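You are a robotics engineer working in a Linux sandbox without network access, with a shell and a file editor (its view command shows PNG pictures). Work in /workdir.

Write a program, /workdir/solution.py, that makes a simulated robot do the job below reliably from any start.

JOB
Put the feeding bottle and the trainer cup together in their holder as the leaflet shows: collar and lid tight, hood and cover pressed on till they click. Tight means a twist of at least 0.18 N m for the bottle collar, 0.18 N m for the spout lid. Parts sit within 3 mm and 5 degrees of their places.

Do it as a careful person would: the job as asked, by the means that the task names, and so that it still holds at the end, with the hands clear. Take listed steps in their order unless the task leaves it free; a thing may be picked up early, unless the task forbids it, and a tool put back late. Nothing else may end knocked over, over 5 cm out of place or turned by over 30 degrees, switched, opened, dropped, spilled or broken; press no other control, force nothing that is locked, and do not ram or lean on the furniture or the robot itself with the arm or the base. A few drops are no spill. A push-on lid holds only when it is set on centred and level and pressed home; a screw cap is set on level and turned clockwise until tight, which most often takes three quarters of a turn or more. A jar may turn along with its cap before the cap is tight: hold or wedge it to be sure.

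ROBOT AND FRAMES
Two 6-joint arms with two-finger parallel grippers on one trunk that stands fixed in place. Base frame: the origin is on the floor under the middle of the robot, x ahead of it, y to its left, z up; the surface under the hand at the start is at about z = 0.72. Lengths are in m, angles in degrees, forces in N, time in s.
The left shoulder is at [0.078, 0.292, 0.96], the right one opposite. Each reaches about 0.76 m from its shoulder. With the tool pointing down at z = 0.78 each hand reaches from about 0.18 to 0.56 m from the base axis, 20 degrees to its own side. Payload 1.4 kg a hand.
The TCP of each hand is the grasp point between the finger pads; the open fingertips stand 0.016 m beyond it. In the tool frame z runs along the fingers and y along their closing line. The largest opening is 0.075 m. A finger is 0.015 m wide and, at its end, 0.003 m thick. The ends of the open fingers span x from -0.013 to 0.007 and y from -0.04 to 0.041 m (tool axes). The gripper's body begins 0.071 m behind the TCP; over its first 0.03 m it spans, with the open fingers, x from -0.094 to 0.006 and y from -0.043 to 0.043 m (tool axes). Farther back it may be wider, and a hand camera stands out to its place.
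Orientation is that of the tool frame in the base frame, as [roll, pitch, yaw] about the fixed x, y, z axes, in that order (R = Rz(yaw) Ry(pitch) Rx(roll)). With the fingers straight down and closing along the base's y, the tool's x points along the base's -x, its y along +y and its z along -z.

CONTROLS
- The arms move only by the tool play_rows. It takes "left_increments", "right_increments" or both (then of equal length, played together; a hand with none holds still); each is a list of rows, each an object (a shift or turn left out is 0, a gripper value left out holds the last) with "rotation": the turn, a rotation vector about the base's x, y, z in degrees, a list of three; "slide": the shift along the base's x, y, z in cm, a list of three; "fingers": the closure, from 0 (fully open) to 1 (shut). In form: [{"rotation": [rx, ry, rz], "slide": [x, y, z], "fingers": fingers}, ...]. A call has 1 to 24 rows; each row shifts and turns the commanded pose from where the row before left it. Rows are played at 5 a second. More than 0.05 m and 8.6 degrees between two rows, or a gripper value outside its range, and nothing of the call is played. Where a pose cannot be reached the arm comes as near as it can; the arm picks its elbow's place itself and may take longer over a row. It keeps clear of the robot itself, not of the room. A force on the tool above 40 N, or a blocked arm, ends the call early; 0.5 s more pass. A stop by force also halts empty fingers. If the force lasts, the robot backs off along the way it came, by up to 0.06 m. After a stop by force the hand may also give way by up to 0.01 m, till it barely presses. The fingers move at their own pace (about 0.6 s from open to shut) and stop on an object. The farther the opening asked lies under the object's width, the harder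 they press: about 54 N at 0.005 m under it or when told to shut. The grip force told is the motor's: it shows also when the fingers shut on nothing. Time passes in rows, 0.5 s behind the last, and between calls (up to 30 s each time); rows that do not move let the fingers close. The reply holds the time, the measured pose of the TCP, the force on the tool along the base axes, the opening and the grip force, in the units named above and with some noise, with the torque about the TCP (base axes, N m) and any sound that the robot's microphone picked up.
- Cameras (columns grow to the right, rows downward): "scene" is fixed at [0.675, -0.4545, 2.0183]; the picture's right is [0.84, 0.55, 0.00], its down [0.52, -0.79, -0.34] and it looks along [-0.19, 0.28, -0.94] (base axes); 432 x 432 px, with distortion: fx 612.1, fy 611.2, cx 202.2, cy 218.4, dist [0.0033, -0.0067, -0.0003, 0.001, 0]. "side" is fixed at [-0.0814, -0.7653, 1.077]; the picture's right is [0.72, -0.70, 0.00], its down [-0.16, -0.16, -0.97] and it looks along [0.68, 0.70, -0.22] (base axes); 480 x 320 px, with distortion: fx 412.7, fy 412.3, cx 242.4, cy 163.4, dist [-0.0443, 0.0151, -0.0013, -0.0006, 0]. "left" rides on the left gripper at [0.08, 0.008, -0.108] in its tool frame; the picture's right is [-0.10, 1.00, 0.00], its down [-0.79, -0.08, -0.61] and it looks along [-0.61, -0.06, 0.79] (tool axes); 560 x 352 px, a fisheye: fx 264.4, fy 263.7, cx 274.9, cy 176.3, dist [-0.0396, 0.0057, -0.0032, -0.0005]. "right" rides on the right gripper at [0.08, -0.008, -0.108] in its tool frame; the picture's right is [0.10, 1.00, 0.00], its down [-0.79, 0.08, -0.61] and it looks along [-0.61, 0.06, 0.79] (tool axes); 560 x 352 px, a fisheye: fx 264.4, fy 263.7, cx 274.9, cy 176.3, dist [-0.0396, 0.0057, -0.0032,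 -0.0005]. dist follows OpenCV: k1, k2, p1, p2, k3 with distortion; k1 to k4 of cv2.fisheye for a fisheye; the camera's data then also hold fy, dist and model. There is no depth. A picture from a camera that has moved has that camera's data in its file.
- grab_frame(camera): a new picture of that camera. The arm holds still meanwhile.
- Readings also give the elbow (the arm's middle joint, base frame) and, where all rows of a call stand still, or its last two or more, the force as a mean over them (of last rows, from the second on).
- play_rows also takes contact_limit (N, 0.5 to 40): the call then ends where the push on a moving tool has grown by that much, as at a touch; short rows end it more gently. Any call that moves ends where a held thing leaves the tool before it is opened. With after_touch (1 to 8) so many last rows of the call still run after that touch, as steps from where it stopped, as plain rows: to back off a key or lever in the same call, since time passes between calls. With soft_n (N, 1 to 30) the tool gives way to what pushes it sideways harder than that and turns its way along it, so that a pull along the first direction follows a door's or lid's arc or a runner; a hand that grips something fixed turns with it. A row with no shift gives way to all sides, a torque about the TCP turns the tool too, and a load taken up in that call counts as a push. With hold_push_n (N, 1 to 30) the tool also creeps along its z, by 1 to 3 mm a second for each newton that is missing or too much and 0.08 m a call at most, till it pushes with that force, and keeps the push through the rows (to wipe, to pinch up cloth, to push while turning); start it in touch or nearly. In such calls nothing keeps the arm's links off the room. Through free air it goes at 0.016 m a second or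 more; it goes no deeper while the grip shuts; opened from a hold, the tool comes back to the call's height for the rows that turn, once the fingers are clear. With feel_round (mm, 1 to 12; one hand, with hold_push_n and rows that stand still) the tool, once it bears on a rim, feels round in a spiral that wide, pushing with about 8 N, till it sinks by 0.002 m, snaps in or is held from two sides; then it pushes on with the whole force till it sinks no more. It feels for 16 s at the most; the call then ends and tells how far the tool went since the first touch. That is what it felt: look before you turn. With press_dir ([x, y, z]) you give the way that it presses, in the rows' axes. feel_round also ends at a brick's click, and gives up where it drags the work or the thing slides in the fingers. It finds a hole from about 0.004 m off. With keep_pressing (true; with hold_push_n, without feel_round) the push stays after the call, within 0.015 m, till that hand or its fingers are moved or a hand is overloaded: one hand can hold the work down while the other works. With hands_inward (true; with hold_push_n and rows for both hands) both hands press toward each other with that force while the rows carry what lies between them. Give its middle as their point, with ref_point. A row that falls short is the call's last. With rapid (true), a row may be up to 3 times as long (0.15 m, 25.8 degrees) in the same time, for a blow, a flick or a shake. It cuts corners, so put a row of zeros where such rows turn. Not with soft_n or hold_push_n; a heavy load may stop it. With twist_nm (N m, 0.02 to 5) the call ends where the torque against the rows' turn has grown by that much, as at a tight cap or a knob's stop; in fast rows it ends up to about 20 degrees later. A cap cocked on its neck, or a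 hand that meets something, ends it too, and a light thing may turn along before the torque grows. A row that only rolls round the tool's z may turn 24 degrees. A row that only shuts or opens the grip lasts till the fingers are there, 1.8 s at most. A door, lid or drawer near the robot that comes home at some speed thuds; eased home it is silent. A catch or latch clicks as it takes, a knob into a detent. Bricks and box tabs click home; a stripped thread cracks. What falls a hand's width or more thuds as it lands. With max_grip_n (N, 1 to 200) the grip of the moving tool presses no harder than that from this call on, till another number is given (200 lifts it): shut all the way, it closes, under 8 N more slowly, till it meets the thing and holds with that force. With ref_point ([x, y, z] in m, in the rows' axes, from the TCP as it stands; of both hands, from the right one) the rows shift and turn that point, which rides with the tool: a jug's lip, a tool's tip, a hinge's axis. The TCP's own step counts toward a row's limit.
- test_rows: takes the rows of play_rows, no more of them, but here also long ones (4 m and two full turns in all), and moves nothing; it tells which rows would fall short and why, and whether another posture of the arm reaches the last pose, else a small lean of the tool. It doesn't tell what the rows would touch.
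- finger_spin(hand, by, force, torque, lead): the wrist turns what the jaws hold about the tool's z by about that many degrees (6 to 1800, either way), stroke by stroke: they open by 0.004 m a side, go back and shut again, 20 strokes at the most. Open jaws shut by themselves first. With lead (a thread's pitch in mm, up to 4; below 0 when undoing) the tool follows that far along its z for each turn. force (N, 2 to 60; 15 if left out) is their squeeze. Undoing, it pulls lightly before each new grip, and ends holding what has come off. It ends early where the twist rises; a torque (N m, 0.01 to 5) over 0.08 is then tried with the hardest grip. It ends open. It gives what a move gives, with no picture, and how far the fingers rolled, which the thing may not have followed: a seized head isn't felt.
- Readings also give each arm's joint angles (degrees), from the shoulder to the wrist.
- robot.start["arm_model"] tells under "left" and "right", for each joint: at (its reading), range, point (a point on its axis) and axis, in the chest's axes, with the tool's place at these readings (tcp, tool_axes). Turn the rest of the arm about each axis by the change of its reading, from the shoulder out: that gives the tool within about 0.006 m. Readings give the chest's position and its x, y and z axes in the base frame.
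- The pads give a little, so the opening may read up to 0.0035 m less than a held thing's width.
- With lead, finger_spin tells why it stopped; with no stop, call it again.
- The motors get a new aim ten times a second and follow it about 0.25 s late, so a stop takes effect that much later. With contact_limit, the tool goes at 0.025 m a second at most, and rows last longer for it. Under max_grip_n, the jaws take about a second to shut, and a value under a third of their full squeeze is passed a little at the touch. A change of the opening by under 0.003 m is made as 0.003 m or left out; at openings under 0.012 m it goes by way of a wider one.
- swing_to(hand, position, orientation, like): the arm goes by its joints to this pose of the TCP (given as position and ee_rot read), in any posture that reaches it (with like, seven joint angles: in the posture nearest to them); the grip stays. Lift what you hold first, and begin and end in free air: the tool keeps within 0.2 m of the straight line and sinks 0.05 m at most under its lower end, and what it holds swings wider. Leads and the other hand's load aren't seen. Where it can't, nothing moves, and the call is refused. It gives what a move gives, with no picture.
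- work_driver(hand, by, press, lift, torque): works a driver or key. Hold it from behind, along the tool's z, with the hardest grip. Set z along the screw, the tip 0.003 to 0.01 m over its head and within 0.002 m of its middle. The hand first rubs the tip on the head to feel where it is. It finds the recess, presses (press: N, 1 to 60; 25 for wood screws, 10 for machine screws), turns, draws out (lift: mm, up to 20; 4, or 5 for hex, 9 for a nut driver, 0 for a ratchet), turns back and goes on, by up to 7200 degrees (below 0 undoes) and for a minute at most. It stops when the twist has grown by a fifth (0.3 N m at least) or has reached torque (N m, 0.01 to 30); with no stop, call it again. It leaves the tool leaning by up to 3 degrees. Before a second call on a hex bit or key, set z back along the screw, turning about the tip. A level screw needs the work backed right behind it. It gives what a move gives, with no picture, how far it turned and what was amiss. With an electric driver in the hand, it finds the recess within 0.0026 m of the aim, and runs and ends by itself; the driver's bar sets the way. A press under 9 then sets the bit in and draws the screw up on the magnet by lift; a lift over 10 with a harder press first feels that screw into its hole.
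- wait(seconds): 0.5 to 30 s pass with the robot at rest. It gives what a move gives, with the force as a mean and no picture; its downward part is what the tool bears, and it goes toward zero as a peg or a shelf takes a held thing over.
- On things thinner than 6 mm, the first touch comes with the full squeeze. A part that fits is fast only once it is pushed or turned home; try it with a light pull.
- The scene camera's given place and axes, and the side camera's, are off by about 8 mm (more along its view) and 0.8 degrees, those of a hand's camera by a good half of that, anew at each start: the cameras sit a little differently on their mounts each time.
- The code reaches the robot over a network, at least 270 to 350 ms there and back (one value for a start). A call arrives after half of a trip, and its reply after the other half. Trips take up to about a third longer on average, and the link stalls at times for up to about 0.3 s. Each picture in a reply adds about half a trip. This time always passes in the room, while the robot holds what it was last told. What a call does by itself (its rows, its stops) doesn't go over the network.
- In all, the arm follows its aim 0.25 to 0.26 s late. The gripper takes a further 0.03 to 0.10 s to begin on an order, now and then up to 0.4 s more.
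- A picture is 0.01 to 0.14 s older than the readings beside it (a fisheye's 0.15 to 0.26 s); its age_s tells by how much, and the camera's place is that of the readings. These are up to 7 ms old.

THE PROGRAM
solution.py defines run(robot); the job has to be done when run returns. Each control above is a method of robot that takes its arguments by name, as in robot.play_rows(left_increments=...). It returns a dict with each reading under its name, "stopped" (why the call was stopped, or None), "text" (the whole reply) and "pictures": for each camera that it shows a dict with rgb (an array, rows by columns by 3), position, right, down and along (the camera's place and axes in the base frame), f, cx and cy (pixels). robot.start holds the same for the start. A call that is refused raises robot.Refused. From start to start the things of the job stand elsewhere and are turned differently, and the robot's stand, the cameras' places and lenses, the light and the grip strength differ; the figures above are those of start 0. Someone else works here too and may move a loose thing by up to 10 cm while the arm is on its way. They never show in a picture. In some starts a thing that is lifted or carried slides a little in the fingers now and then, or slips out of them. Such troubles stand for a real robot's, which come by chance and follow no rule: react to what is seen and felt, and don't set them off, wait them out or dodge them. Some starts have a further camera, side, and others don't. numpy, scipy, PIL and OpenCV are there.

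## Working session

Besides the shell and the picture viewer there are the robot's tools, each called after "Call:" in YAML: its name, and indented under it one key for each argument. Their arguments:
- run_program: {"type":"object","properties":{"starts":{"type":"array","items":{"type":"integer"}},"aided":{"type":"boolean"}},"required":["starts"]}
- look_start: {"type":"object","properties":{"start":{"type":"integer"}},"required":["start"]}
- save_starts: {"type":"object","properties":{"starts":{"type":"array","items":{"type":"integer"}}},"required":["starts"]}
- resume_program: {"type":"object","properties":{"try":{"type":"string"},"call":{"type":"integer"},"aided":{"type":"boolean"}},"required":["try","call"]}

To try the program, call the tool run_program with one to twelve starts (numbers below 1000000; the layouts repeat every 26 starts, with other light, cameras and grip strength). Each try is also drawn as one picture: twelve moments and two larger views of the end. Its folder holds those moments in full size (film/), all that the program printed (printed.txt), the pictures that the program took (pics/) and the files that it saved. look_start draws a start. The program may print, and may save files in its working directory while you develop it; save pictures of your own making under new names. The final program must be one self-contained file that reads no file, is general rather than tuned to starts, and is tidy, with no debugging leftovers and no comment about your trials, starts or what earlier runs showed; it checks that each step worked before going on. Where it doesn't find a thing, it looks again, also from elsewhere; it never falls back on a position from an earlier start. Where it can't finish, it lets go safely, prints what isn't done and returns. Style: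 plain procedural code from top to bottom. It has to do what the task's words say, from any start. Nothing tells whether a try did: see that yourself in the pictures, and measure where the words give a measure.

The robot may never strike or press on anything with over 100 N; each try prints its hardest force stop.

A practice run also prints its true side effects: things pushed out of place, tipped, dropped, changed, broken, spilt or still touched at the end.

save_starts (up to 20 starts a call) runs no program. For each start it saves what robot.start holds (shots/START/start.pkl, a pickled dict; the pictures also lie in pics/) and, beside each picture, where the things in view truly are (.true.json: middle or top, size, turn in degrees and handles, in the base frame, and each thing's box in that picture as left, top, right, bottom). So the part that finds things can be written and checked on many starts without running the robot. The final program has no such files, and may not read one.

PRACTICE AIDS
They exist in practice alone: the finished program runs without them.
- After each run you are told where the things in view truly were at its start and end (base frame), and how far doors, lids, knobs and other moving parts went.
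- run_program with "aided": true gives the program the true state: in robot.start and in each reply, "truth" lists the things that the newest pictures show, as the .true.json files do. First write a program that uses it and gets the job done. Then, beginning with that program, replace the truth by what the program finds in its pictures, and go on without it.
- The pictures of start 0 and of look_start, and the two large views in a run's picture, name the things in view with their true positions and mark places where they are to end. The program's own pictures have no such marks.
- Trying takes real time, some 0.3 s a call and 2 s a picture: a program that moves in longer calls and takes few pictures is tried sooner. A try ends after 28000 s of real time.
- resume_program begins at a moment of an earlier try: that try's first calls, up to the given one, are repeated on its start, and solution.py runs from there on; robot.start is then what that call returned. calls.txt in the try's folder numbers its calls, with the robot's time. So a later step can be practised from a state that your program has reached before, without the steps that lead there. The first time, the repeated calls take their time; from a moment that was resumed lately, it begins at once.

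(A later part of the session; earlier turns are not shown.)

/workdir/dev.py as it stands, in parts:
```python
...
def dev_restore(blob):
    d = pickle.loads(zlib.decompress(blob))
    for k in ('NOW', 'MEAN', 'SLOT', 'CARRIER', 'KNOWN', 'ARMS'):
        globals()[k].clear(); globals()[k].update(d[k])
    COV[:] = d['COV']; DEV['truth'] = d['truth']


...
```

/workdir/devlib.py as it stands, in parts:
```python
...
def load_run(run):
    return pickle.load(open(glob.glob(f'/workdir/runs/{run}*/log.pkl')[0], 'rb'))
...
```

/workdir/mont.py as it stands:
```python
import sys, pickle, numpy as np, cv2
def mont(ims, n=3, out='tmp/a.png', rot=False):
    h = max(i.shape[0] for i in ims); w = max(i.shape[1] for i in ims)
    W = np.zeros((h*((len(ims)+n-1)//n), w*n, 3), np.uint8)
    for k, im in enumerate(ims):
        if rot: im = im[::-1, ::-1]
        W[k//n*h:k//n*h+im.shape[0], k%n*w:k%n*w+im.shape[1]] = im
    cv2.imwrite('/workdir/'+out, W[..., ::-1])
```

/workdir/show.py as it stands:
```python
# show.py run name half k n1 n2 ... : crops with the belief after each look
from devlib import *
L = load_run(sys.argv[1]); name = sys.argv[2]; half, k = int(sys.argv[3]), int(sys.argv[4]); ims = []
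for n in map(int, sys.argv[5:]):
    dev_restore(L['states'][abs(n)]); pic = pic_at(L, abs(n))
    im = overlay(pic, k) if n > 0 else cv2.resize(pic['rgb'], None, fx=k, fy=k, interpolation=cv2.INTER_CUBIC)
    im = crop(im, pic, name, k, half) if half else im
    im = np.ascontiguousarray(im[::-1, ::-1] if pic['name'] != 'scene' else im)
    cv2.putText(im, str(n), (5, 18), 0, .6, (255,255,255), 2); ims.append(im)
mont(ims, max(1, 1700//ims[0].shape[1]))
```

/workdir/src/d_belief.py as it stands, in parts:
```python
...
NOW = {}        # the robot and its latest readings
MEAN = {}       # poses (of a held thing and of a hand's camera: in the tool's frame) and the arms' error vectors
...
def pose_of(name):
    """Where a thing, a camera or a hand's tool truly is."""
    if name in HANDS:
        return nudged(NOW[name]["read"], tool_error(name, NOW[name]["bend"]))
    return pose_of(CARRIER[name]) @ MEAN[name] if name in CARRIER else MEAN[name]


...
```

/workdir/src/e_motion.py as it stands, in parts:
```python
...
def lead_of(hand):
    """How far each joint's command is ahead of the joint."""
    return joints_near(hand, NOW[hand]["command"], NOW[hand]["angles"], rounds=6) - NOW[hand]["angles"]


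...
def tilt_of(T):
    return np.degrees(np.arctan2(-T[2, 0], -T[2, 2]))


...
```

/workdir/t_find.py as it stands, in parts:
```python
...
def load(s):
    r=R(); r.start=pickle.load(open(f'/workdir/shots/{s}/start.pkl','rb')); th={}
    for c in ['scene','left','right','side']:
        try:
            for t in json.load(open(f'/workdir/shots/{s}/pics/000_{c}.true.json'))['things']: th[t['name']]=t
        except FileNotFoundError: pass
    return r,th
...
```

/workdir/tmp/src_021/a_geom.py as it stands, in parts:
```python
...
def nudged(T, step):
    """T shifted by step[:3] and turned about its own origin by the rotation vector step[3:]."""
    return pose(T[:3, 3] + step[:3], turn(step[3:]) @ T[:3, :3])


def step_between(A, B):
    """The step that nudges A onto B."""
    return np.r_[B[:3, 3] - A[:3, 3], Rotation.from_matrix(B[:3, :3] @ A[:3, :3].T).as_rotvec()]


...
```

```bash
cd /workdir && awk '/== #.* set_on lid/{f=1} f' runs/022_start2/printed.txt | grep -v "^ *$" | sed -n '14,75p' | cut -c1-215 | sed 's/cup true.*//'
```

```text
 #506 fit r lid true[ -1.  -54.   97.5] yaw-120.0 tilt0 err[-0.4  0.2 -0.2] lean0.6 | 
  #507 t794 r 1x cmd[-0.3  0.3 -1.7] rot[-0.   0.1  0. ] mv[ 0.5  0.5 -0.4] F[2.2 1.6 0.6] Tz0.03 op53.7 g23   
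  #508 t795 r 1x cmd[ 0. -0. -0.] rot[ 0.  0. -0.] mv[0.  0.  0.1] F[1.8 2.1 0.7] Tz-0.01 op53.7 g23   
  #509 t796 r 1x cmd[ 0. -0. -0.] rot[ 0.  0. -0.] mv[0. 0. 0.] F[1.8 1.5 0.7] Tz0.01 op53.7 g23   
  #510 t797 r 1x cmd[ 0. -0. -0.] rot[ 0.  0. -0.] mv[-0.1  0.   0. ] F[ 2.   1.6 -0.4] Tz0.01 op53.7 g23   
  #511 t798 r 1x cmd[ 0. -0. -0.] rot[ 0.  0. -0.] mv[0. 0. 0.] F[ 2.3  1.1 -0.1] Tz0.01 op53.7 g23   
  #512 t800 r 4x cmd[ 0.  0. -8.] rot[-0.  0.  0.] mv[-0.4  0.1 -6.9] F[ 5.4  4.7 -0.1] Tz0.03 op53.7 g23   
 #513 fit r lid true[ -1.  -54.   89.5] yaw-120.0 tilt0 err[-0.8  0.2  0.6] lean0.1 | 
 #514 fit l lid true[ -1.  -54.   89.5] yaw-120.0 tilt0 err[-0.5  0.8 -0.6] lean0.2 | 
 #515 fit r lid true[ -2.  -54.   89.5] yaw-120.0 tilt0 err[0.3 0.7 0. ] lean0.1 | 
dip -5.4 0.1
  #516 t806 r 5x cmd[ -3.1  -1.4 -22.4] rot[-0.7  1.7  0.2] mv[-0.5  0.  -9.6] F[ 0.3 -0.4  3. ] Tz0.02 op53.7 g22   
 #517 fit r lid true[ -2.  -54.   81.5] yaw-120.0 tilt1 err[-0.   0.6  0.2] lean0.3 | 
 #518 fit l lid true[ -2.  -54.   81.5] yaw-120.0 tilt1 err[ 0.3  1.  -0.7] lean0.3 | 
 #519 fit r lid true[ -2.  -54.   81.5] yaw-120.0 tilt1 err[ 0.1  0.9 -0.2] lean0.4 | 
down [ 0.8 -1.6  0.5]
== #519 release lid right
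  #520 t812 r 4x cmd[ 1.9 -0.5  8.3] rot[ 0.2 -0.6  0.2] mv[ 0.2 -0.1  0.6] F[-1.3 -1.4 -0.6] Tz0.02 op53.7 g22   
  #521 t813 r 3x cmd[0. 0. 0.] rot[0. 0. 0.] mv[0.1 0.  0. ] F[-1.5 -1.6 -0.1] Tz0.05 op74.8 g0 {'max_grip_n': 200}  
  #522 t815 r 6x cmd[-0.6 -0.5 54.2] rot[-0.5  0.5  0. ] mv[ 0.8  0.5 57.9] F[0.5 0.8 0. ] Tz-0.02 op74.8 g0   
 #523 fit l lid true[ -1.  -53.   81.5] yaw-120.0 tilt0 err[-0.5  1.1 -0.9] lean0.6 | 
 #524 fit r lid true[ -1.  -53.   81.5] yaw-120.0 tilt0 err[-0.2  1.2 -0.8] lean0.8 | 
rest [ 0.2 -2.2  0.5]
== #524 screw_tight lid
turning ('right', 22, np.float64(-17.965400424548257), np.float64(102.03459957545175))
== #524 take_hold lid right 200
  #525 t819 l 1x cmd[ 1.  -0.7 16. ] rot[-0.2 -0.3 -0.1] mv[-0.5  0.5 13.2] F[ 1.4  0.7 -2.6] Tz-0.05 op74.6 g0   
  #526 t824 l 16x cmd[-29.5 351.2  83.1] rot[ 12.7  26.7 -14.8] mv[-27.5 346.5  88.8] F[-1.  -1.4 -1.7] Tz0.01 op74.6 g0   
  #527 t827 r 10x cmd[ 2.9 -0.8  2.3] rot[ 5.5 -0.6 56.5] mv[-1.  -0.9 -3. ] F[-2.6 -0.7  0.8] Tz-0.01 op74.8 g0   
  #528 t828 r 1x cmd[-0.5 -1.2  0.1] rot[-0.1  0.4 -0.3] mv[-1.7 -2.6 -2.3] F[-3.2 -0.2  0.3] Tz-0.04 op74.8 g0   
  #529 t829 r 1x cmd[ 5.6  2.6 15.8] rot[ 1.2 -2.3 -0.7] mv[10.4  8.  30.6] F[-2.3 -2.   0.9] Tz-0.01 op74.8 g0   
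  #530 t830 r 2x cmd[ -5.5  -4.4 -21.8] rot[-2.3  2.5  0.5] mv[-10.1  -8.5 -35.1] F[ 1.8  1.3 -1.4] Tz-0.02 op74.8 g0   
  #531 t831 r 3x cmd[0. 0. 0.] rot[0. 0. 0.] mv[ 0.   0.1 -0.3] F[ 0.9  1.2 -0.7] Tz-0.02 op74.8 g0 {'max_grip_n': 200}  
 #532 fit r lid true[ -1.  -53.   81.5] yaw-120.0 tilt0 err[-0.5  0.9 -0.7] lean0.6 | 
  #533 t834 r 4x cmd[ 6.6  5.1 19.3] rot[ 2.9 -1.9 -0.7] mv[12.   9.2 29. ] F[-1.7 -0.5  1.1] Tz0.02 op74.8 g0   
  #534 t835 r 3x cmd[ -3.8  -4.7 -15.5] rot[-2.2  1.3  0.6] mv[-12.9 -12.4 -40.3] F[ 0.8  1.1 -0.7] Tz0.00 op74.8 g0   
  #535 t837 r 5x cmd[ 0.8  5.1 14.1] rot[ 1.2 -1.5 -0.2] mv[12.1 12.2 45.6] F[-1.1 -1.3  0.7] Tz-0.02 op74.8 g0   
  #536 t839 r 4x cmd[ -4.3  -3.3 -14.6] rot[-1.6  1.8  0.1] mv[-14.8 -12.1 -51.1] F[ 1.1  1.4 -1.4] Tz-0.02 op74.8 g0   
  #537 t841 r 4x cmd[  4.7   3.7 -38. ] rot[-0.3  0.1  1.1] mv[13.9 11.5 -9.9] F[ 2.8  1.2 -0.8] Tz-0.03 op74.8 g0   
  #538 t842 r 3x cmd[ -4.3  -5.2 -14.3] rot[-1.5  1.9 -0.2] mv[ -6.9  -7.4 -16.6] F[-0.7 -1.5  0.7] Tz0.00 op74.8 g0   
  #539 t843 r 1x cmd[1.6 3.5 5.6] rot[ 0.6 -0.6 -0.5] mv[1.8 2.4 1.5] F[-3.9 -3.4  0.4] Tz0.01 op74.8 g0   
 #540 fit r lid true[ -1.  -53.   81.5] yaw-120.0 tilt0 err[-0.5  0.7 -0.7] lean0.4 | 
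  #541 t846 r 1x cmd[ 2.7  0.7 -7.5] rot[ 0.5  0.8 -0.2] mv[4.4 4.4 2.1] F[-2.1 -1.6  1.2] Tz-0.05 op74.8 g0   
  #542 t847 r 2x cmd[2.6 1.7 9.4] rot[ 0.4 -1.7  0.5] mv[-3.2 -1.8 -9.4] F[ 0.3  0.2 -1. ] Tz0.00 op74.8 g0   
  #543 t848 r 1x cmd[ 0.5 -1.  -0.2] rot[-0.  -0.1 -0.1] mv[ 1.  -1.1 -0.2] F[0.3 0.8 0.2] Tz-0.07 op74.8 g0   
  #544 t849 r 1x cmd[-1.4  1.5 -0. ] rot[-0.   0.   0.2] mv[-1.2  1.1  0.9] F[ 0.8  1.1 -1.1] Tz-0.03 op74.8 g0   
 #545 fit r lid true[ -1.  -53.   81.5] yaw-120.0 tilt0 err[-0.7  0.5 -0.7] lean0.3 | 
  #546 t852 r 3x cmd[0. 0. 0.] rot[0. 0. 0.] mv[1.1 0.  3.6] F[1.3 0.9 0.1] Tz-0.03 op54.1 g57 {'max_grip_n': 200}  
  #547 t857 r 22x cmd[ -8.7  -2.5 -26.5] rot[ -12.9   -2.5 -119.6] mv[-12.3  -4.8 -22.7] F[-3.  -3.6  0.3] Tz0.06 op54.1 g57   
  #548 t859 r 4x cmd[-3.7 -2.1 -0.4] rot[-0.4  1.1  0.3] mv[10.6  8.4 17.2] F[-1.8 -1.5  3.6] Tz0.01 op54.1 g56   
  #549 t860 r 3x cmd[0. 0. 0.] rot[0. 0. 0.] mv[ -9.8  -7.5 -26.2] F[ 2.8  3.8 -0.6] Tz0.02 op75.0 g0 {'max_grip_n': 200}  
 #550 fit r ?lid true[ -1.  -53.   80.5] yaw121.0 tilt0 err[ -0.2   0.8 -31.2] lean0.4 | ?
  #551 t867 r 21x cmd[  9.4   3.5 -13.1] rot[  9.1  -1.3 119.7] mv[10.2  6.   3.5] F[-6.1 -3.4  0.3] Tz-0.03 op75.0 g0   
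 #552 fit r ?lid true[ -1.  -53.   80.5] yaw122.0 tilt0 err[ -0.4   0.9 -31.1] lean0.3 | ?
  #553 t870 r 2x cmd[-0.6 -4.  -5.8] rot[-0.1  0.6 -0.2] mv[ 0.8 -4.3 -4.7] F[2.5 3.  0.1] Tz-0.03 op75.0 g0   
  #554 t871 r 3x cmd[0. 0. 0.] rot[0. 0. 0.] mv[ 0.   0.1 -1. ] F[-4.8 -2.8  0.8] Tz0.00 op55.1 g57 {'max_grip_n': 200}  
  #555 t876 r 16x cmd[ -9.6  -3.9 -16. ] rot[ -9.3  -2.3 -83.6] mv[-2.7  2.9 -2.6] F[-5.8 -5.3  4.2] Tz0.15 op55.1 g57   
  #556 t877 r 4x cmd[-54.2 -47.2 -72.7] rot[-10.3  11.5   0.2] mv[-5.3 -2.5 -4.9] F[ 0.9  0.8 23.7] Tz0.06 op55.1 g57   
  #557 t879 r 4x cmd[-0.8  1.3 -8. ] rot[ -3.7  -2.2 -11.2] mv[-0.2  0.2 -0.4] F[-2.  -4.5 24.8] Tz0.45 op54.7 g56   
  #558 t881 r 4x cmd[3.8 5.4 0.1] rot[ -2.5  -3.2 -11.4] mv[-0.2  0.7  0.5] F[-2.5 -4.3 24.1] Tz0.44 op54.7 g56   
  #559 t882 r 4x cmd[ 5.3  6.6 -0.1] rot[ -2.3  -3.2 -11.5] mv[0.8 1.4 0.9] F[-1.7 -4.6 25. ] Tz0.51 op54.7 g55   
twists [0.45, 0.44, 0.51]
```

```bash
cd /workdir && cat > t10.py <<'E'
from devlib import *
L = load_run(sys.argv[1]); h = sys.argv[2]
for c in L['calls'][int(sys.argv[3])-1:int(sys.argv[4])]:
    r = c['reply']
    if c['name']=='play_rows':
        dev_restore(L['states'][c['n']])
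        print(c['n'], np.degrees(NOW[h]['angles']), 'lead', np.degrees(lead_of(h)), 'tilt %.1f'%tilt_of(pose_of(h)), pose_of(h)[:3,3]*1000, r['text'][:0])
E
python3 t10.py 022_start2 right 522 556; python3 - <<'E'
import sys; sys.path.insert(0,'/workdir')
from devlib import *
L = load_run('022_start2'); print(L['calls'][533]['reply']['text'][:700])
dev_restore(L['states'][530]); print(np.degrees(MEAN['right bend'][:9]))
E
```

```text
522 [41.63 57.36 40.1  63.66 87.04 -2.53] lead [ 0.02  0.09  0.72 -0.24 -0.07  0.11] tilt 21.4 [452.12  53.4  888.95] 
525 [41.57 57.32 40.24 63.56 87.05 -2.5 ] lead [ 0.08  0.13  0.59 -0.14 -0.08  0.08] tilt 21.4 [451.94  52.37 888.66] 
526 [41.57 57.35 40.21 63.56 87.05 -2.5 ] lead [ 0.08  0.1   0.61 -0.14 -0.08  0.07] tilt 21.4 [451.94  52.47 888.55] 
527 [ 39.84  66.73  22.31  80.81  69.55 -59.51] lead [-0.35  1.4  -3.06  1.52 -0.7  -0.46] tilt 22.6 [452.05  53.21 884.87] 
528 [ 39.55  68.15  19.99  82.79  68.94 -59.61] lead [-0.18  0.24 -0.97  0.18 -0.23 -0.14] tilt 22.6 [450.43  50.65 882.37] 
529 [ 39.51  65.13  19.41  80.82  68.99 -59.39] lead [-0.13  0.85 -0.65  0.91  0.32  0.24] tilt 25.2 [460.72  58.52 913.96] 
530 [ 39.51  69.48  18.34  83.55  69.04 -59.51] lead [-0.08 -0.11 -0.   -0.07  0.37 -0.11] tilt 22.3 [450.81  50.27 877.79] 
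531 [ 39.52  69.4   18.57  83.39  69.04 -59.5 ] lead [-0.09 -0.09 -0.11  0.02  0.37 -0.12] tilt 22.3 [450.8   50.37 877.49] 
533 [ 39.37  67.23  16.71  81.66  68.77 -59.23] lead [-0.29 -0.45  2.7  -0.21 -0.3   0.22] tilt 25.2 [459.9   58.47 906.22] 
534 [ 39.26  71.94  16.02  85.01  68.84 -59.72] lead [-0.05 -3.53  3.42 -2.54  0.39 -0.01] tilt 21.7 [448.06  46.29 865.08] 
535 [ 39.45  67.12  15.66  82.55  68.89 -59.42] lead [ 0.13 -0.27  3.77 -0.67  0.44  0.34] tilt 25.2 [460.34  58.35 912.18] 
536 [ 39.47  72.37  16.42  84.95  68.94 -59.39] lead [ 0.14 -3.91  3.01 -2.25  0.42  0.23] tilt 21.3 [445.85  46.47 859.66] 
537 [ 39.53  68.61  26.49  74.47  69.02 -59.99] lead [ 0.12  0.25  0.92  0.55  0.34 -0.35] tilt 23.1 [459.77  57.93 850.42] 
538 [ 39.39  69.65  28.01  75.06  69.01 -60.26] lead [ 0.09  0.78 -0.54  0.68  0.29 -0.08] tilt 21.7 [452.94  50.59 833.34] 
539 [ 39.45  70.31  26.4   75.45  68.98 -60.2 ] lead [ 0.19 -0.01  0.1   0.28  0.32  0.53] tilt 21.9 [454.73  52.98 834.9 ] 
541 [ 39.34  74.26  18.08  78.92  68.43 -60.03] lead [-0.12 -0.61  3.51 -1.26 -0.08  0.25] tilt 22.7 [456.99  55.8  835.88] 
542 [ 39.42  73.89  20.92  77.64  68.46 -60.08] lead [ 0.01 -2.43  2.87 -1.39  0.63 -0.09] tilt 22.1 [454.11  54.26 826.47] 
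543 [ 39.27  73.36  22.05  76.98  68.5  -60.1 ] lead [ 0.05 -2.52  3.04 -1.43  0.63 -0.14] tilt 22.1 [455.16  53.17 826.32] 
544 [ 39.45  73.39  21.78  77.23  68.5  -60.13] lead [ 0.1  -2.63  3.47 -1.77  0.64 -0.09] tilt 22.1 [454.    54.33 827.24] 
546 [ 39.44  73.06  21.6   77.38  68.7  -60.28] lead [ 0.11 -2.32  3.69 -1.94  0.43  0.06] tilt 22.1 [453.69  53.05 829.65] 
547 [ 43.96  76.13  20.23  79.63 107.07  60.48] lead [ 0.02 -0.55  1.04 -1.47  0.45  0.32] tilt 19.5 [442.59  50.08 808.86] 
548 [ 43.83  75.45  17.71  78.97 107.09  60.38] lead [ 0.13  0.68  2.52  0.67 -0.02  0.1 ] tilt 21.3 [453.12  58.36 826.56] 
549 [ 43.98  77.11  20.31  78.68 107.12  60.54] lead [-0.02 -1.01 -0.03  0.93 -0.05 -0.05] tilt 19.5 [444.06  51.38 799.84] 
551 [ 39.85  69.93  34.26  67.36  69.19 -59.99] lead [-0.28  1.41 -1.1   1.06 -0.37 -0.29] tilt 22.0 [454.79  57.14 803.12] 
553 [ 39.32  69.87  35.46  66.78  68.79 -60.32] lead [-0.17  1.08 -0.18  0.49 -0.35 -0.1 ] tilt 22.1 [454.86  53.86 798.31] 
554 [ 39.3   70.32  34.79  67.15  68.7  -60.3 ] lead [-0.15  0.63  0.49  0.12 -0.26 -0.12] tilt 22.1 [454.86  53.93 797.26] 
555 [42.62 61.14 53.68 47.75 96.66 23.23] lead [0.1  1.75 1.15 0.71 0.74 0.8 ] tilt 21.6 [452.47  56.   796.45] 
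556 [43.   60.45 56.08 46.63 97.27 23.28] lead [-0.11  8.8   4.43  5.23 -0.15  0.71] tilt 21.3 [447.22  53.63 791.57] 
time_s: 835.4
left_position: [0.3235, 0.4687, 0.9561]
left_ee_rot: [-179.3, 20.6, 138.8]
left_wrist_force: [-0.9, -1.1, -0.4]
left_torque: [0.03, -0.05, 0.07]
left_opening: 0.0746
left_grasp_force: 0.0
left_joint angles: [-35.8, 7.4, 0.0, 101.1, 67.4, 69.8, -76.4]
left_elbow: [0.1041, 0.3309, 1.2219]
right_position: [0.4482, 0.0491, 0.867]
right_ee_rot: [175.4, 21.8, -80.6]
right_wrist_force: [0.8, 1.1, -0.7]
right_torque: [0.01, 0.03, 0.0]
right_opening: 0.0748
right_grasp_force: 0.0
right_joint angles: [39.3, 72.4, 0.0, 15.1, 85.5, 68.8, -59.7]
right_elbow: [0.27, -0.1279, 1.04]
right joints allow a turn about the tool's z of: [0.0, -50.0]
chest position: [0.0, 0.0001, 0.9601]
chest axes: 
[-0.25 -1.76  0.3  -2.22  0.99 -0.93  0.09  0.08  0.18]
```

```bash
cd /workdir && grep -B8 -A3 "^TROUBLE the right hand" runs/022_start5/printed.txt | cut -c1-240 | sed 's/cup true.*//'; python3 t10.py 022_start5 right 562 567; for s in 1 3 5 8 9 10 13 14 16; do grep -E "^twists|^turning" runs/022_start$s/printed.txt | sed 's/np.float64//g; s/twists //; s/turning//; s/\(\.[0-9][0-9]\)[0-9]*/\1/g; s/0\././g' | tr -d ' ' | paste -s -d' '; done
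```

```text
  #560 t871 r 3x cmd[0. 0. 0.] rot[0. 0. 0.] mv[-2.4  1.2 -2.7] F[-1.1 -2.6  0.4] Tz-0.04 op74.9 g0 {'max_grip_n': 200}  
 #561 fit r lid true[  0.  -53.   78.5] yaw-133.0 tilt0 err[-0.7  0.9 -0.4] lean0.3 | 
  #562 t878 r 21x cmd[14.8 -3.3  7.8] rot[ -3.9 -10.9 124. ] mv[10.9 -3.1  5.3] F[-3.3 -2.   0.3] Tz-0.02 op74.9 g0   
 #563 fit r lid true[  0.  -53.   78.5] yaw-133.0 tilt0 err[-0.7  0.8 -0.5] lean0.1 | 
  #564 t880 r 1x cmd[ 1.4 -4.6 -4.9] rot[ 0.2  0.2 -0.3] mv[ 3.1 -3.9 -0.9] F[0.2 0.8 1. ] Tz-0.04 op74.9 g0   
  #565 t881 r 3x cmd[0. 0. 0.] rot[-0.  0. -0.] mv[ 0.1  0.4 -1.2] F[0.1 0.7 1.4] Tz-0.02 op54.7 g53 {'max_grip_n': 200}  
  #566 t885 r 16x cmd[-20.1  -6.5 -16. ] rot[ -4.5   5.4 -88.7] mv[-10.1   2.4  -1.4] F[-3.2 -3.   2.7] Tz0.08 op54.7 g53   
  #567 t888 r 4x cmd[-83.3 -66.1 -77.1] rot[-14.6  18.5   0.7] mv[-0.1  0.3  0.7] F[0.  0.  3.8] Tz0.00 op54.7 g53  stopped in row 4 (right hand): the arm was blocked; the commanded pose is now the measured one {'stops so far': 1}
TROUBLE the right hand was stopped: stopped in row 4 (right hand): the arm was blocked; the commanded pose is now the measured one
== #567 let_go lid
  #568 t889 l 4x cmd[ 0.3  0.3 -2.4] rot[0.1 0.1 0.2] mv[ 0.2  0.3 -0.2] F[-0.2  0.   1.3] Tz0.01 op74.9 g0   {'stops so far': 1}
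  #569 t891 r 4x cmd[0.  0.2 0.3] rot[0. 0. 0.] mv[-0.1  0.   0. ] F[-0.4 -0.1  2.3] Tz-0.03 op54.7 g53   {'stops so far': 1}
562 [ 34.69  47.16  72.28  44.96  60.36 -69.63] lead [-0.38  0.77 -0.38  0.36 -0.54 -0.58] tilt 29.7 [457.45   1.87 827.2 ] 
564 [ 34.08  47.28  72.29  44.96  60.18 -69.95] lead [-0.39  0.69  0.72 -0.6  -0.69 -0.56] tilt 29.7 [459.03  -0.28 826.75] 
565 [ 34.04  47.47  72.26  44.85  59.93 -70.16] lead [-0.34  0.5   0.75 -0.49 -0.43 -0.35] tilt 29.9 [459.18   0.08 825.54] 
566 [ 42.01  38.86  89.25  21.38 100.39  20.69] lead [0.06 1.96 0.57 2.04 0.76 0.37] tilt 29.2 [453.56   2.69 823.57] 
567 [ 42.17  38.78  89.27  21.38 100.83  20.98] lead [0. 0. 0. 0. 0. 0.] tilt 29.5 [453.53   2.96 824.27] 
('left',22,(-94.90),(35.09)) [.03,.06,.03] [.03,-.02,.05] [.05,.06,.03] [.06,.11,.24] [.3,.29,.38] ('right',30,(-21.45),(98.54)) [.06,.1,.12] [.07,.03,.04] [.09,.03,.1] [.17,.35,.43]
('left',22,(-10.22),(29.77)) ('left',22,(-10.21),(29.78)) ('left',22,(-10.22),(29.77)) [.11,.15,.12] [.1,.1,.1] [.12,.08,.1] [.11,.12,.11] [.27,.42,.38]
('left',22,(-9.40),(39.59)) [.05,.02,.07] [.01,.04,.01] [.04,.1,.01] [.04,.04,.11] [.14,.31,.3] ('right',30,(-22.73),(102.26)) [.07,.04,.07] [.06,.08,.06] ('right',30,(-22.64),(102.35)) [.26,.23,.35] [.45,.48,.36]
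('left',22,(-9.15),(39.84)) [.05,.04,.03] [.1,.05,.04] [.12,.07,.07] [.13,.15,.02] [.14,.3,.21] [.36,.29,.4] ('right',30,(-21.05),(103.94)) [.07,.04,.08] [.06,.13,.08] [.14,.08,.04] [.27,.38,.45]
('left',22,(-106.08),(23.91)) [.1,.05,.07] [.02,.04,.07] [.05,.07,.06] [.05,.07,.03] [.11,.03,.07] [.19,.37,.31] ('right',30,(-16.74),(88.25)) [.07,.11,.05] [.09,.07,.01] [.06,.06,.04] [.06,.04,.07] [.38,.34,.42]
('left',22,(-10.56),(29.43)) [.07,.04,.04] [.09,.09,.1] [.1,.09,.03] [.07,.08,.13] [.06,.27,.3] [.24,.36,.42] ('right',30,(-2.09),(94.90)) [.08,.07,.03] [.01,.07,.06] [.07,.07,.05] [.08,.31,.51]
('left',22,(-9.15),(39.84)) [.06,.08,.02] [.07,.02,.07] [.05,.05,.08] [.1,.05,.11] [.2,.22,.37] [.25,.26,.28] [.37,.41,.3] ('right',30,(-19.82),(105.17)) [.03,.07,.03] [.03,.06,.08] [.06,.03,.04] [.18,.54,.4]
('left',22,(-9.66),(39.33)) [.08,.04,.04] [.02,.04,.05] [.08,.06,.07] [.08,.06,.06] [.12,.38,.28] [.31,.42,.27] [.32,.3,.31]
('left',22,(-96.29),(33.70)) [.05,.08,.08] [.05,.06,.05] [.02,.03,.08] [.04,.02,.03] [.07,.16,.24] [.3,.27,.42] [.28,.28,.3] [.35,.26,.33] [.3,.3,.34]
```

```bash
cd /workdir && sed -n '/bring bottle/,/#60 /p' runs/022_start17/printed.txt | grep -v "^  #" | cut -c1-200 | tail -22; python3 show.py 022_start17 bottle 120 2 -33 -40 -41 33 40 41
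```

```text
 #90 fit l 
 #90 fit l 
 #92 fit l 
 #92 fit l 
 #95 fit r 
 #95 fit r 
 #97 fit r 
 #97 fit r 
 #100 fit l 
 #100 fit l 
 #102 fit l 
 #102 fit l 
 #104 fit l 
 #104 fit l 
 #107 fit r 
 #107 fit r 
 #109 fit r 
 #109 fit r 
 #111 fit r 
 #111 fit r 
TROUBLE the bottle is not to be found
                                                                                                                                                                                                        Traceback (most recent call last):
  File "/workdir/show.py", line 5, in <module>
    dev_restore(L['states'][abs(n)]); pic = pic_at(L, abs(n))
                                            ~~~~~~^^^^^^^^^^^
  File "/workdir/devlib.py", line 10, in pic_at
    e = next(e for e in L['looks'] if e['n'] == n)
StopIteration
```

```bash
cd /workdir && cat > t11.py <<'E'
from devlib import *
rows=[]
for d in sorted(glob.glob('runs/02[12]*')):
    L = pickle.load(open(d+'/log.pkl','rb'))
    for c in L['calls']:
        if c['name']!='play_rows': continue
        h = 'left' if 'left_increments' in c['args'] else 'right'
        r = c['reply']; blocked = 'blocked' in str(r['stopped'])
        if abs(r[h+'_wrist_force'][2]) < 14 and not blocked: continue
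        if c['n'] not in L['states']: continue
        dev_restore(L['states'][c['n'] - blocked])
        cmd = NOW[h]['command']
        if blocked:
            for q in c['args'][h+'_increments']: cmd = nudged(cmd, np.r_[np.array(q['slide'])/100, np.radians(q['rotation'])])
            NOW[h]['command'] = cmd
        st = step_between(NOW[h]['read'], cmd); q = c['args'][h+'_increments'][-1]
        rows.append((np.linalg.norm(st[:3])*1000, np.degrees(np.linalg.norm(st[3:])), blocked, d[5:], c['n'], r[h+'_wrist_force'][2], round(tilt_of(pose_of(h))), np.degrees(lead_of(h)), np.linalg.norm(q['slide'])*10))
rows.sort(key=lambda r:-r[0])
for r in [r for i,r in enumerate(rows) if r[2] or i<14]: print('%.0f mm %.1f deg'%r[:2], *r[2:-1], '%.0f'%r[-1])
E
python3 t11.py; grep -n -A12 "take_hold bottle" runs/022_start17/printed.txt | head -0; awk '/take_hold bottle/{f=1} f' runs/022_start17/printed.txt | grep -v "^  #" | head -22 | cut -c1-170
```

```text
157 mm 28.0 deg True 022_start5 567 3.8 29 [ 0.31  8.97  6.16 12.94 -1.    0.34] 31
149 mm 26.4 deg False 022_start13 662 23.7 28 [-0.44  8.77  5.82 11.74 -1.22 -0.52] 30
147 mm 26.7 deg False 022_start5 600 25.3 28 [-0.17  8.97  4.89 12.89 -0.76  0.58] 31
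145 mm 26.3 deg False 022_start5 612 21.6 28 [-0.08  8.43  5.13 12.85 -1.36  0.68] 31
144 mm 25.6 deg False 022_start13 647 22.9 28 [-0.62  8.31  5.84 11.41 -1.52 -0.24] 30
143 mm 25.8 deg False 022_start5 555 22.8 27 [ 0.07  7.88  5.85 12.   -0.76 -0.18] 31
143 mm 25.8 deg False 022_start5 540 22.9 27 [-0.17  8.03  5.71 11.94 -1.   -0.43] 31
143 mm 25.8 deg False 022_start13 617 22.4 28 [-0.11  8.36  5.35 12.06 -1.04 -0.11] 30
142 mm 25.7 deg False 022_start13 632 23.9 28 [-0.43  8.37  5.29 11.89 -1.06 -0.82] 30
140 mm 25.0 deg False 022_start5 556 23.2 27 [ 0.02  8.55  5.43 10.97 -1.58 -0.03] 2
139 mm 24.7 deg False 022_start5 601 23.7 27 [ 0.01  8.85  4.93 11.25 -1.33  1.5 ] 2
139 mm 24.8 deg False 022_start5 541 23.8 27 [ 0.02  8.52  5.33 10.94 -1.7   0.1 ] 2
139 mm 24.5 deg False 022_start13 633 23.3 29 [-0.45  8.6   5.43 10.34 -2.52 -0.2 ] 2
139 mm 24.4 deg False 022_start5 613 24.6 27 [-0.11  8.75  5.07 10.94 -1.52  2.06] 2
117 mm 11.1 deg True 021_start2 619 2.2 5 [ 0.31 10.93  4.64 -4.68 -1.64 -0.95] 7
== #15 take_hold bottle left 25
 #19 fit l bottle true[ 82. 148.   0.] yaw-90.0 tilt0 err[-0.5  0.9  0.1] lean0.3 | 
 #21 fit l bottle true[ 82. 148.   0.] yaw-90.0 tilt0 err[-0.7  0.8  0.2] lean0.2 | 
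 #25 fit l bottle true[ 82. 148.   0.] yaw-90.0 tilt0 err[-0.9  0.8  0.2] lean0.2 | 
 #27 fit l bottle true[ 82. 148.   0.] yaw-90.0 tilt0 err[-0.8  0.5  0.5] lean0.4 | 
 #29 fit l bottle true[ 80. 149.  18.] yaw-90.0 tilt1 err[-0.8  0.4  0.2] lean0.5 | 
== #29 set_on bottle left 345
 #34 fit l ?bottle true[ 1. 54. 38.] yaw-105.0 tilt1 err[-3.8  1.6 -0.9] lean9.0 | 
 #35 fit r ?bottle true[ 1. 54. 38.] yaw-105.0 tilt1 err[-3.8  1.6 -0.9] lean9.0 | BAD ['bottle']
 #36 fit l bottle true[ 1. 54. 38.] yaw-105.0 tilt1 err[-3.7  1.5 -0.5] lean9.4 | 
 #41 fit l ?bottle true[ 2. 52. 26.] yaw-105.0 tilt8 err[-5.3  2.4 -0.4] lean4.1 | 
 #42 fit r ?bottle true[ 2. 52. 26.] yaw-105.0 tilt8 err[-5.3  2.4 -0.4] lean4.1 | BAD ['bottle']
 #43 fit l ?bottle true[ 2. 52. 26.] yaw-105.0 tilt8 err[-5.3  2.3  0.1] lean4.9 | 
 #44 fit l ?bottle true[ 2. 52. 26.] yaw-105.0 tilt8 err[-4.   1.7  1.4] lean8.0 | 
 #45 fit r ?bottle true[ 2. 52. 26.] yaw-105.0 tilt8 err[-4.   1.7  1.4] lean8.0 | BAD ['bottle']
 #46 fit l ?bottle true[ 2. 52. 26.] yaw-105.0 tilt8 err[-3.8  1.6  1.3] lean8.1 | 
 #47 fit l ?bottle true[ 2. 52. 26.] yaw-105.0 tilt8 err[-3.4  1.4  1.2] lean8.8 | 
 #48 fit r ?bottle true[ 2. 52. 26.] yaw-105.0 tilt8 err[-3.4  1.4  1.2] lean8.8 | BAD ['bottle']
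 #49 fit l ?bottle true[ 2. 52. 26.] yaw-105.0 tilt8 err[-3.3  1.2  0.7] lean8.5 | 
TROUBLE the bottle is not seen in the fingers
== #49 let_go bottle
== #50 put_down bottle left
```

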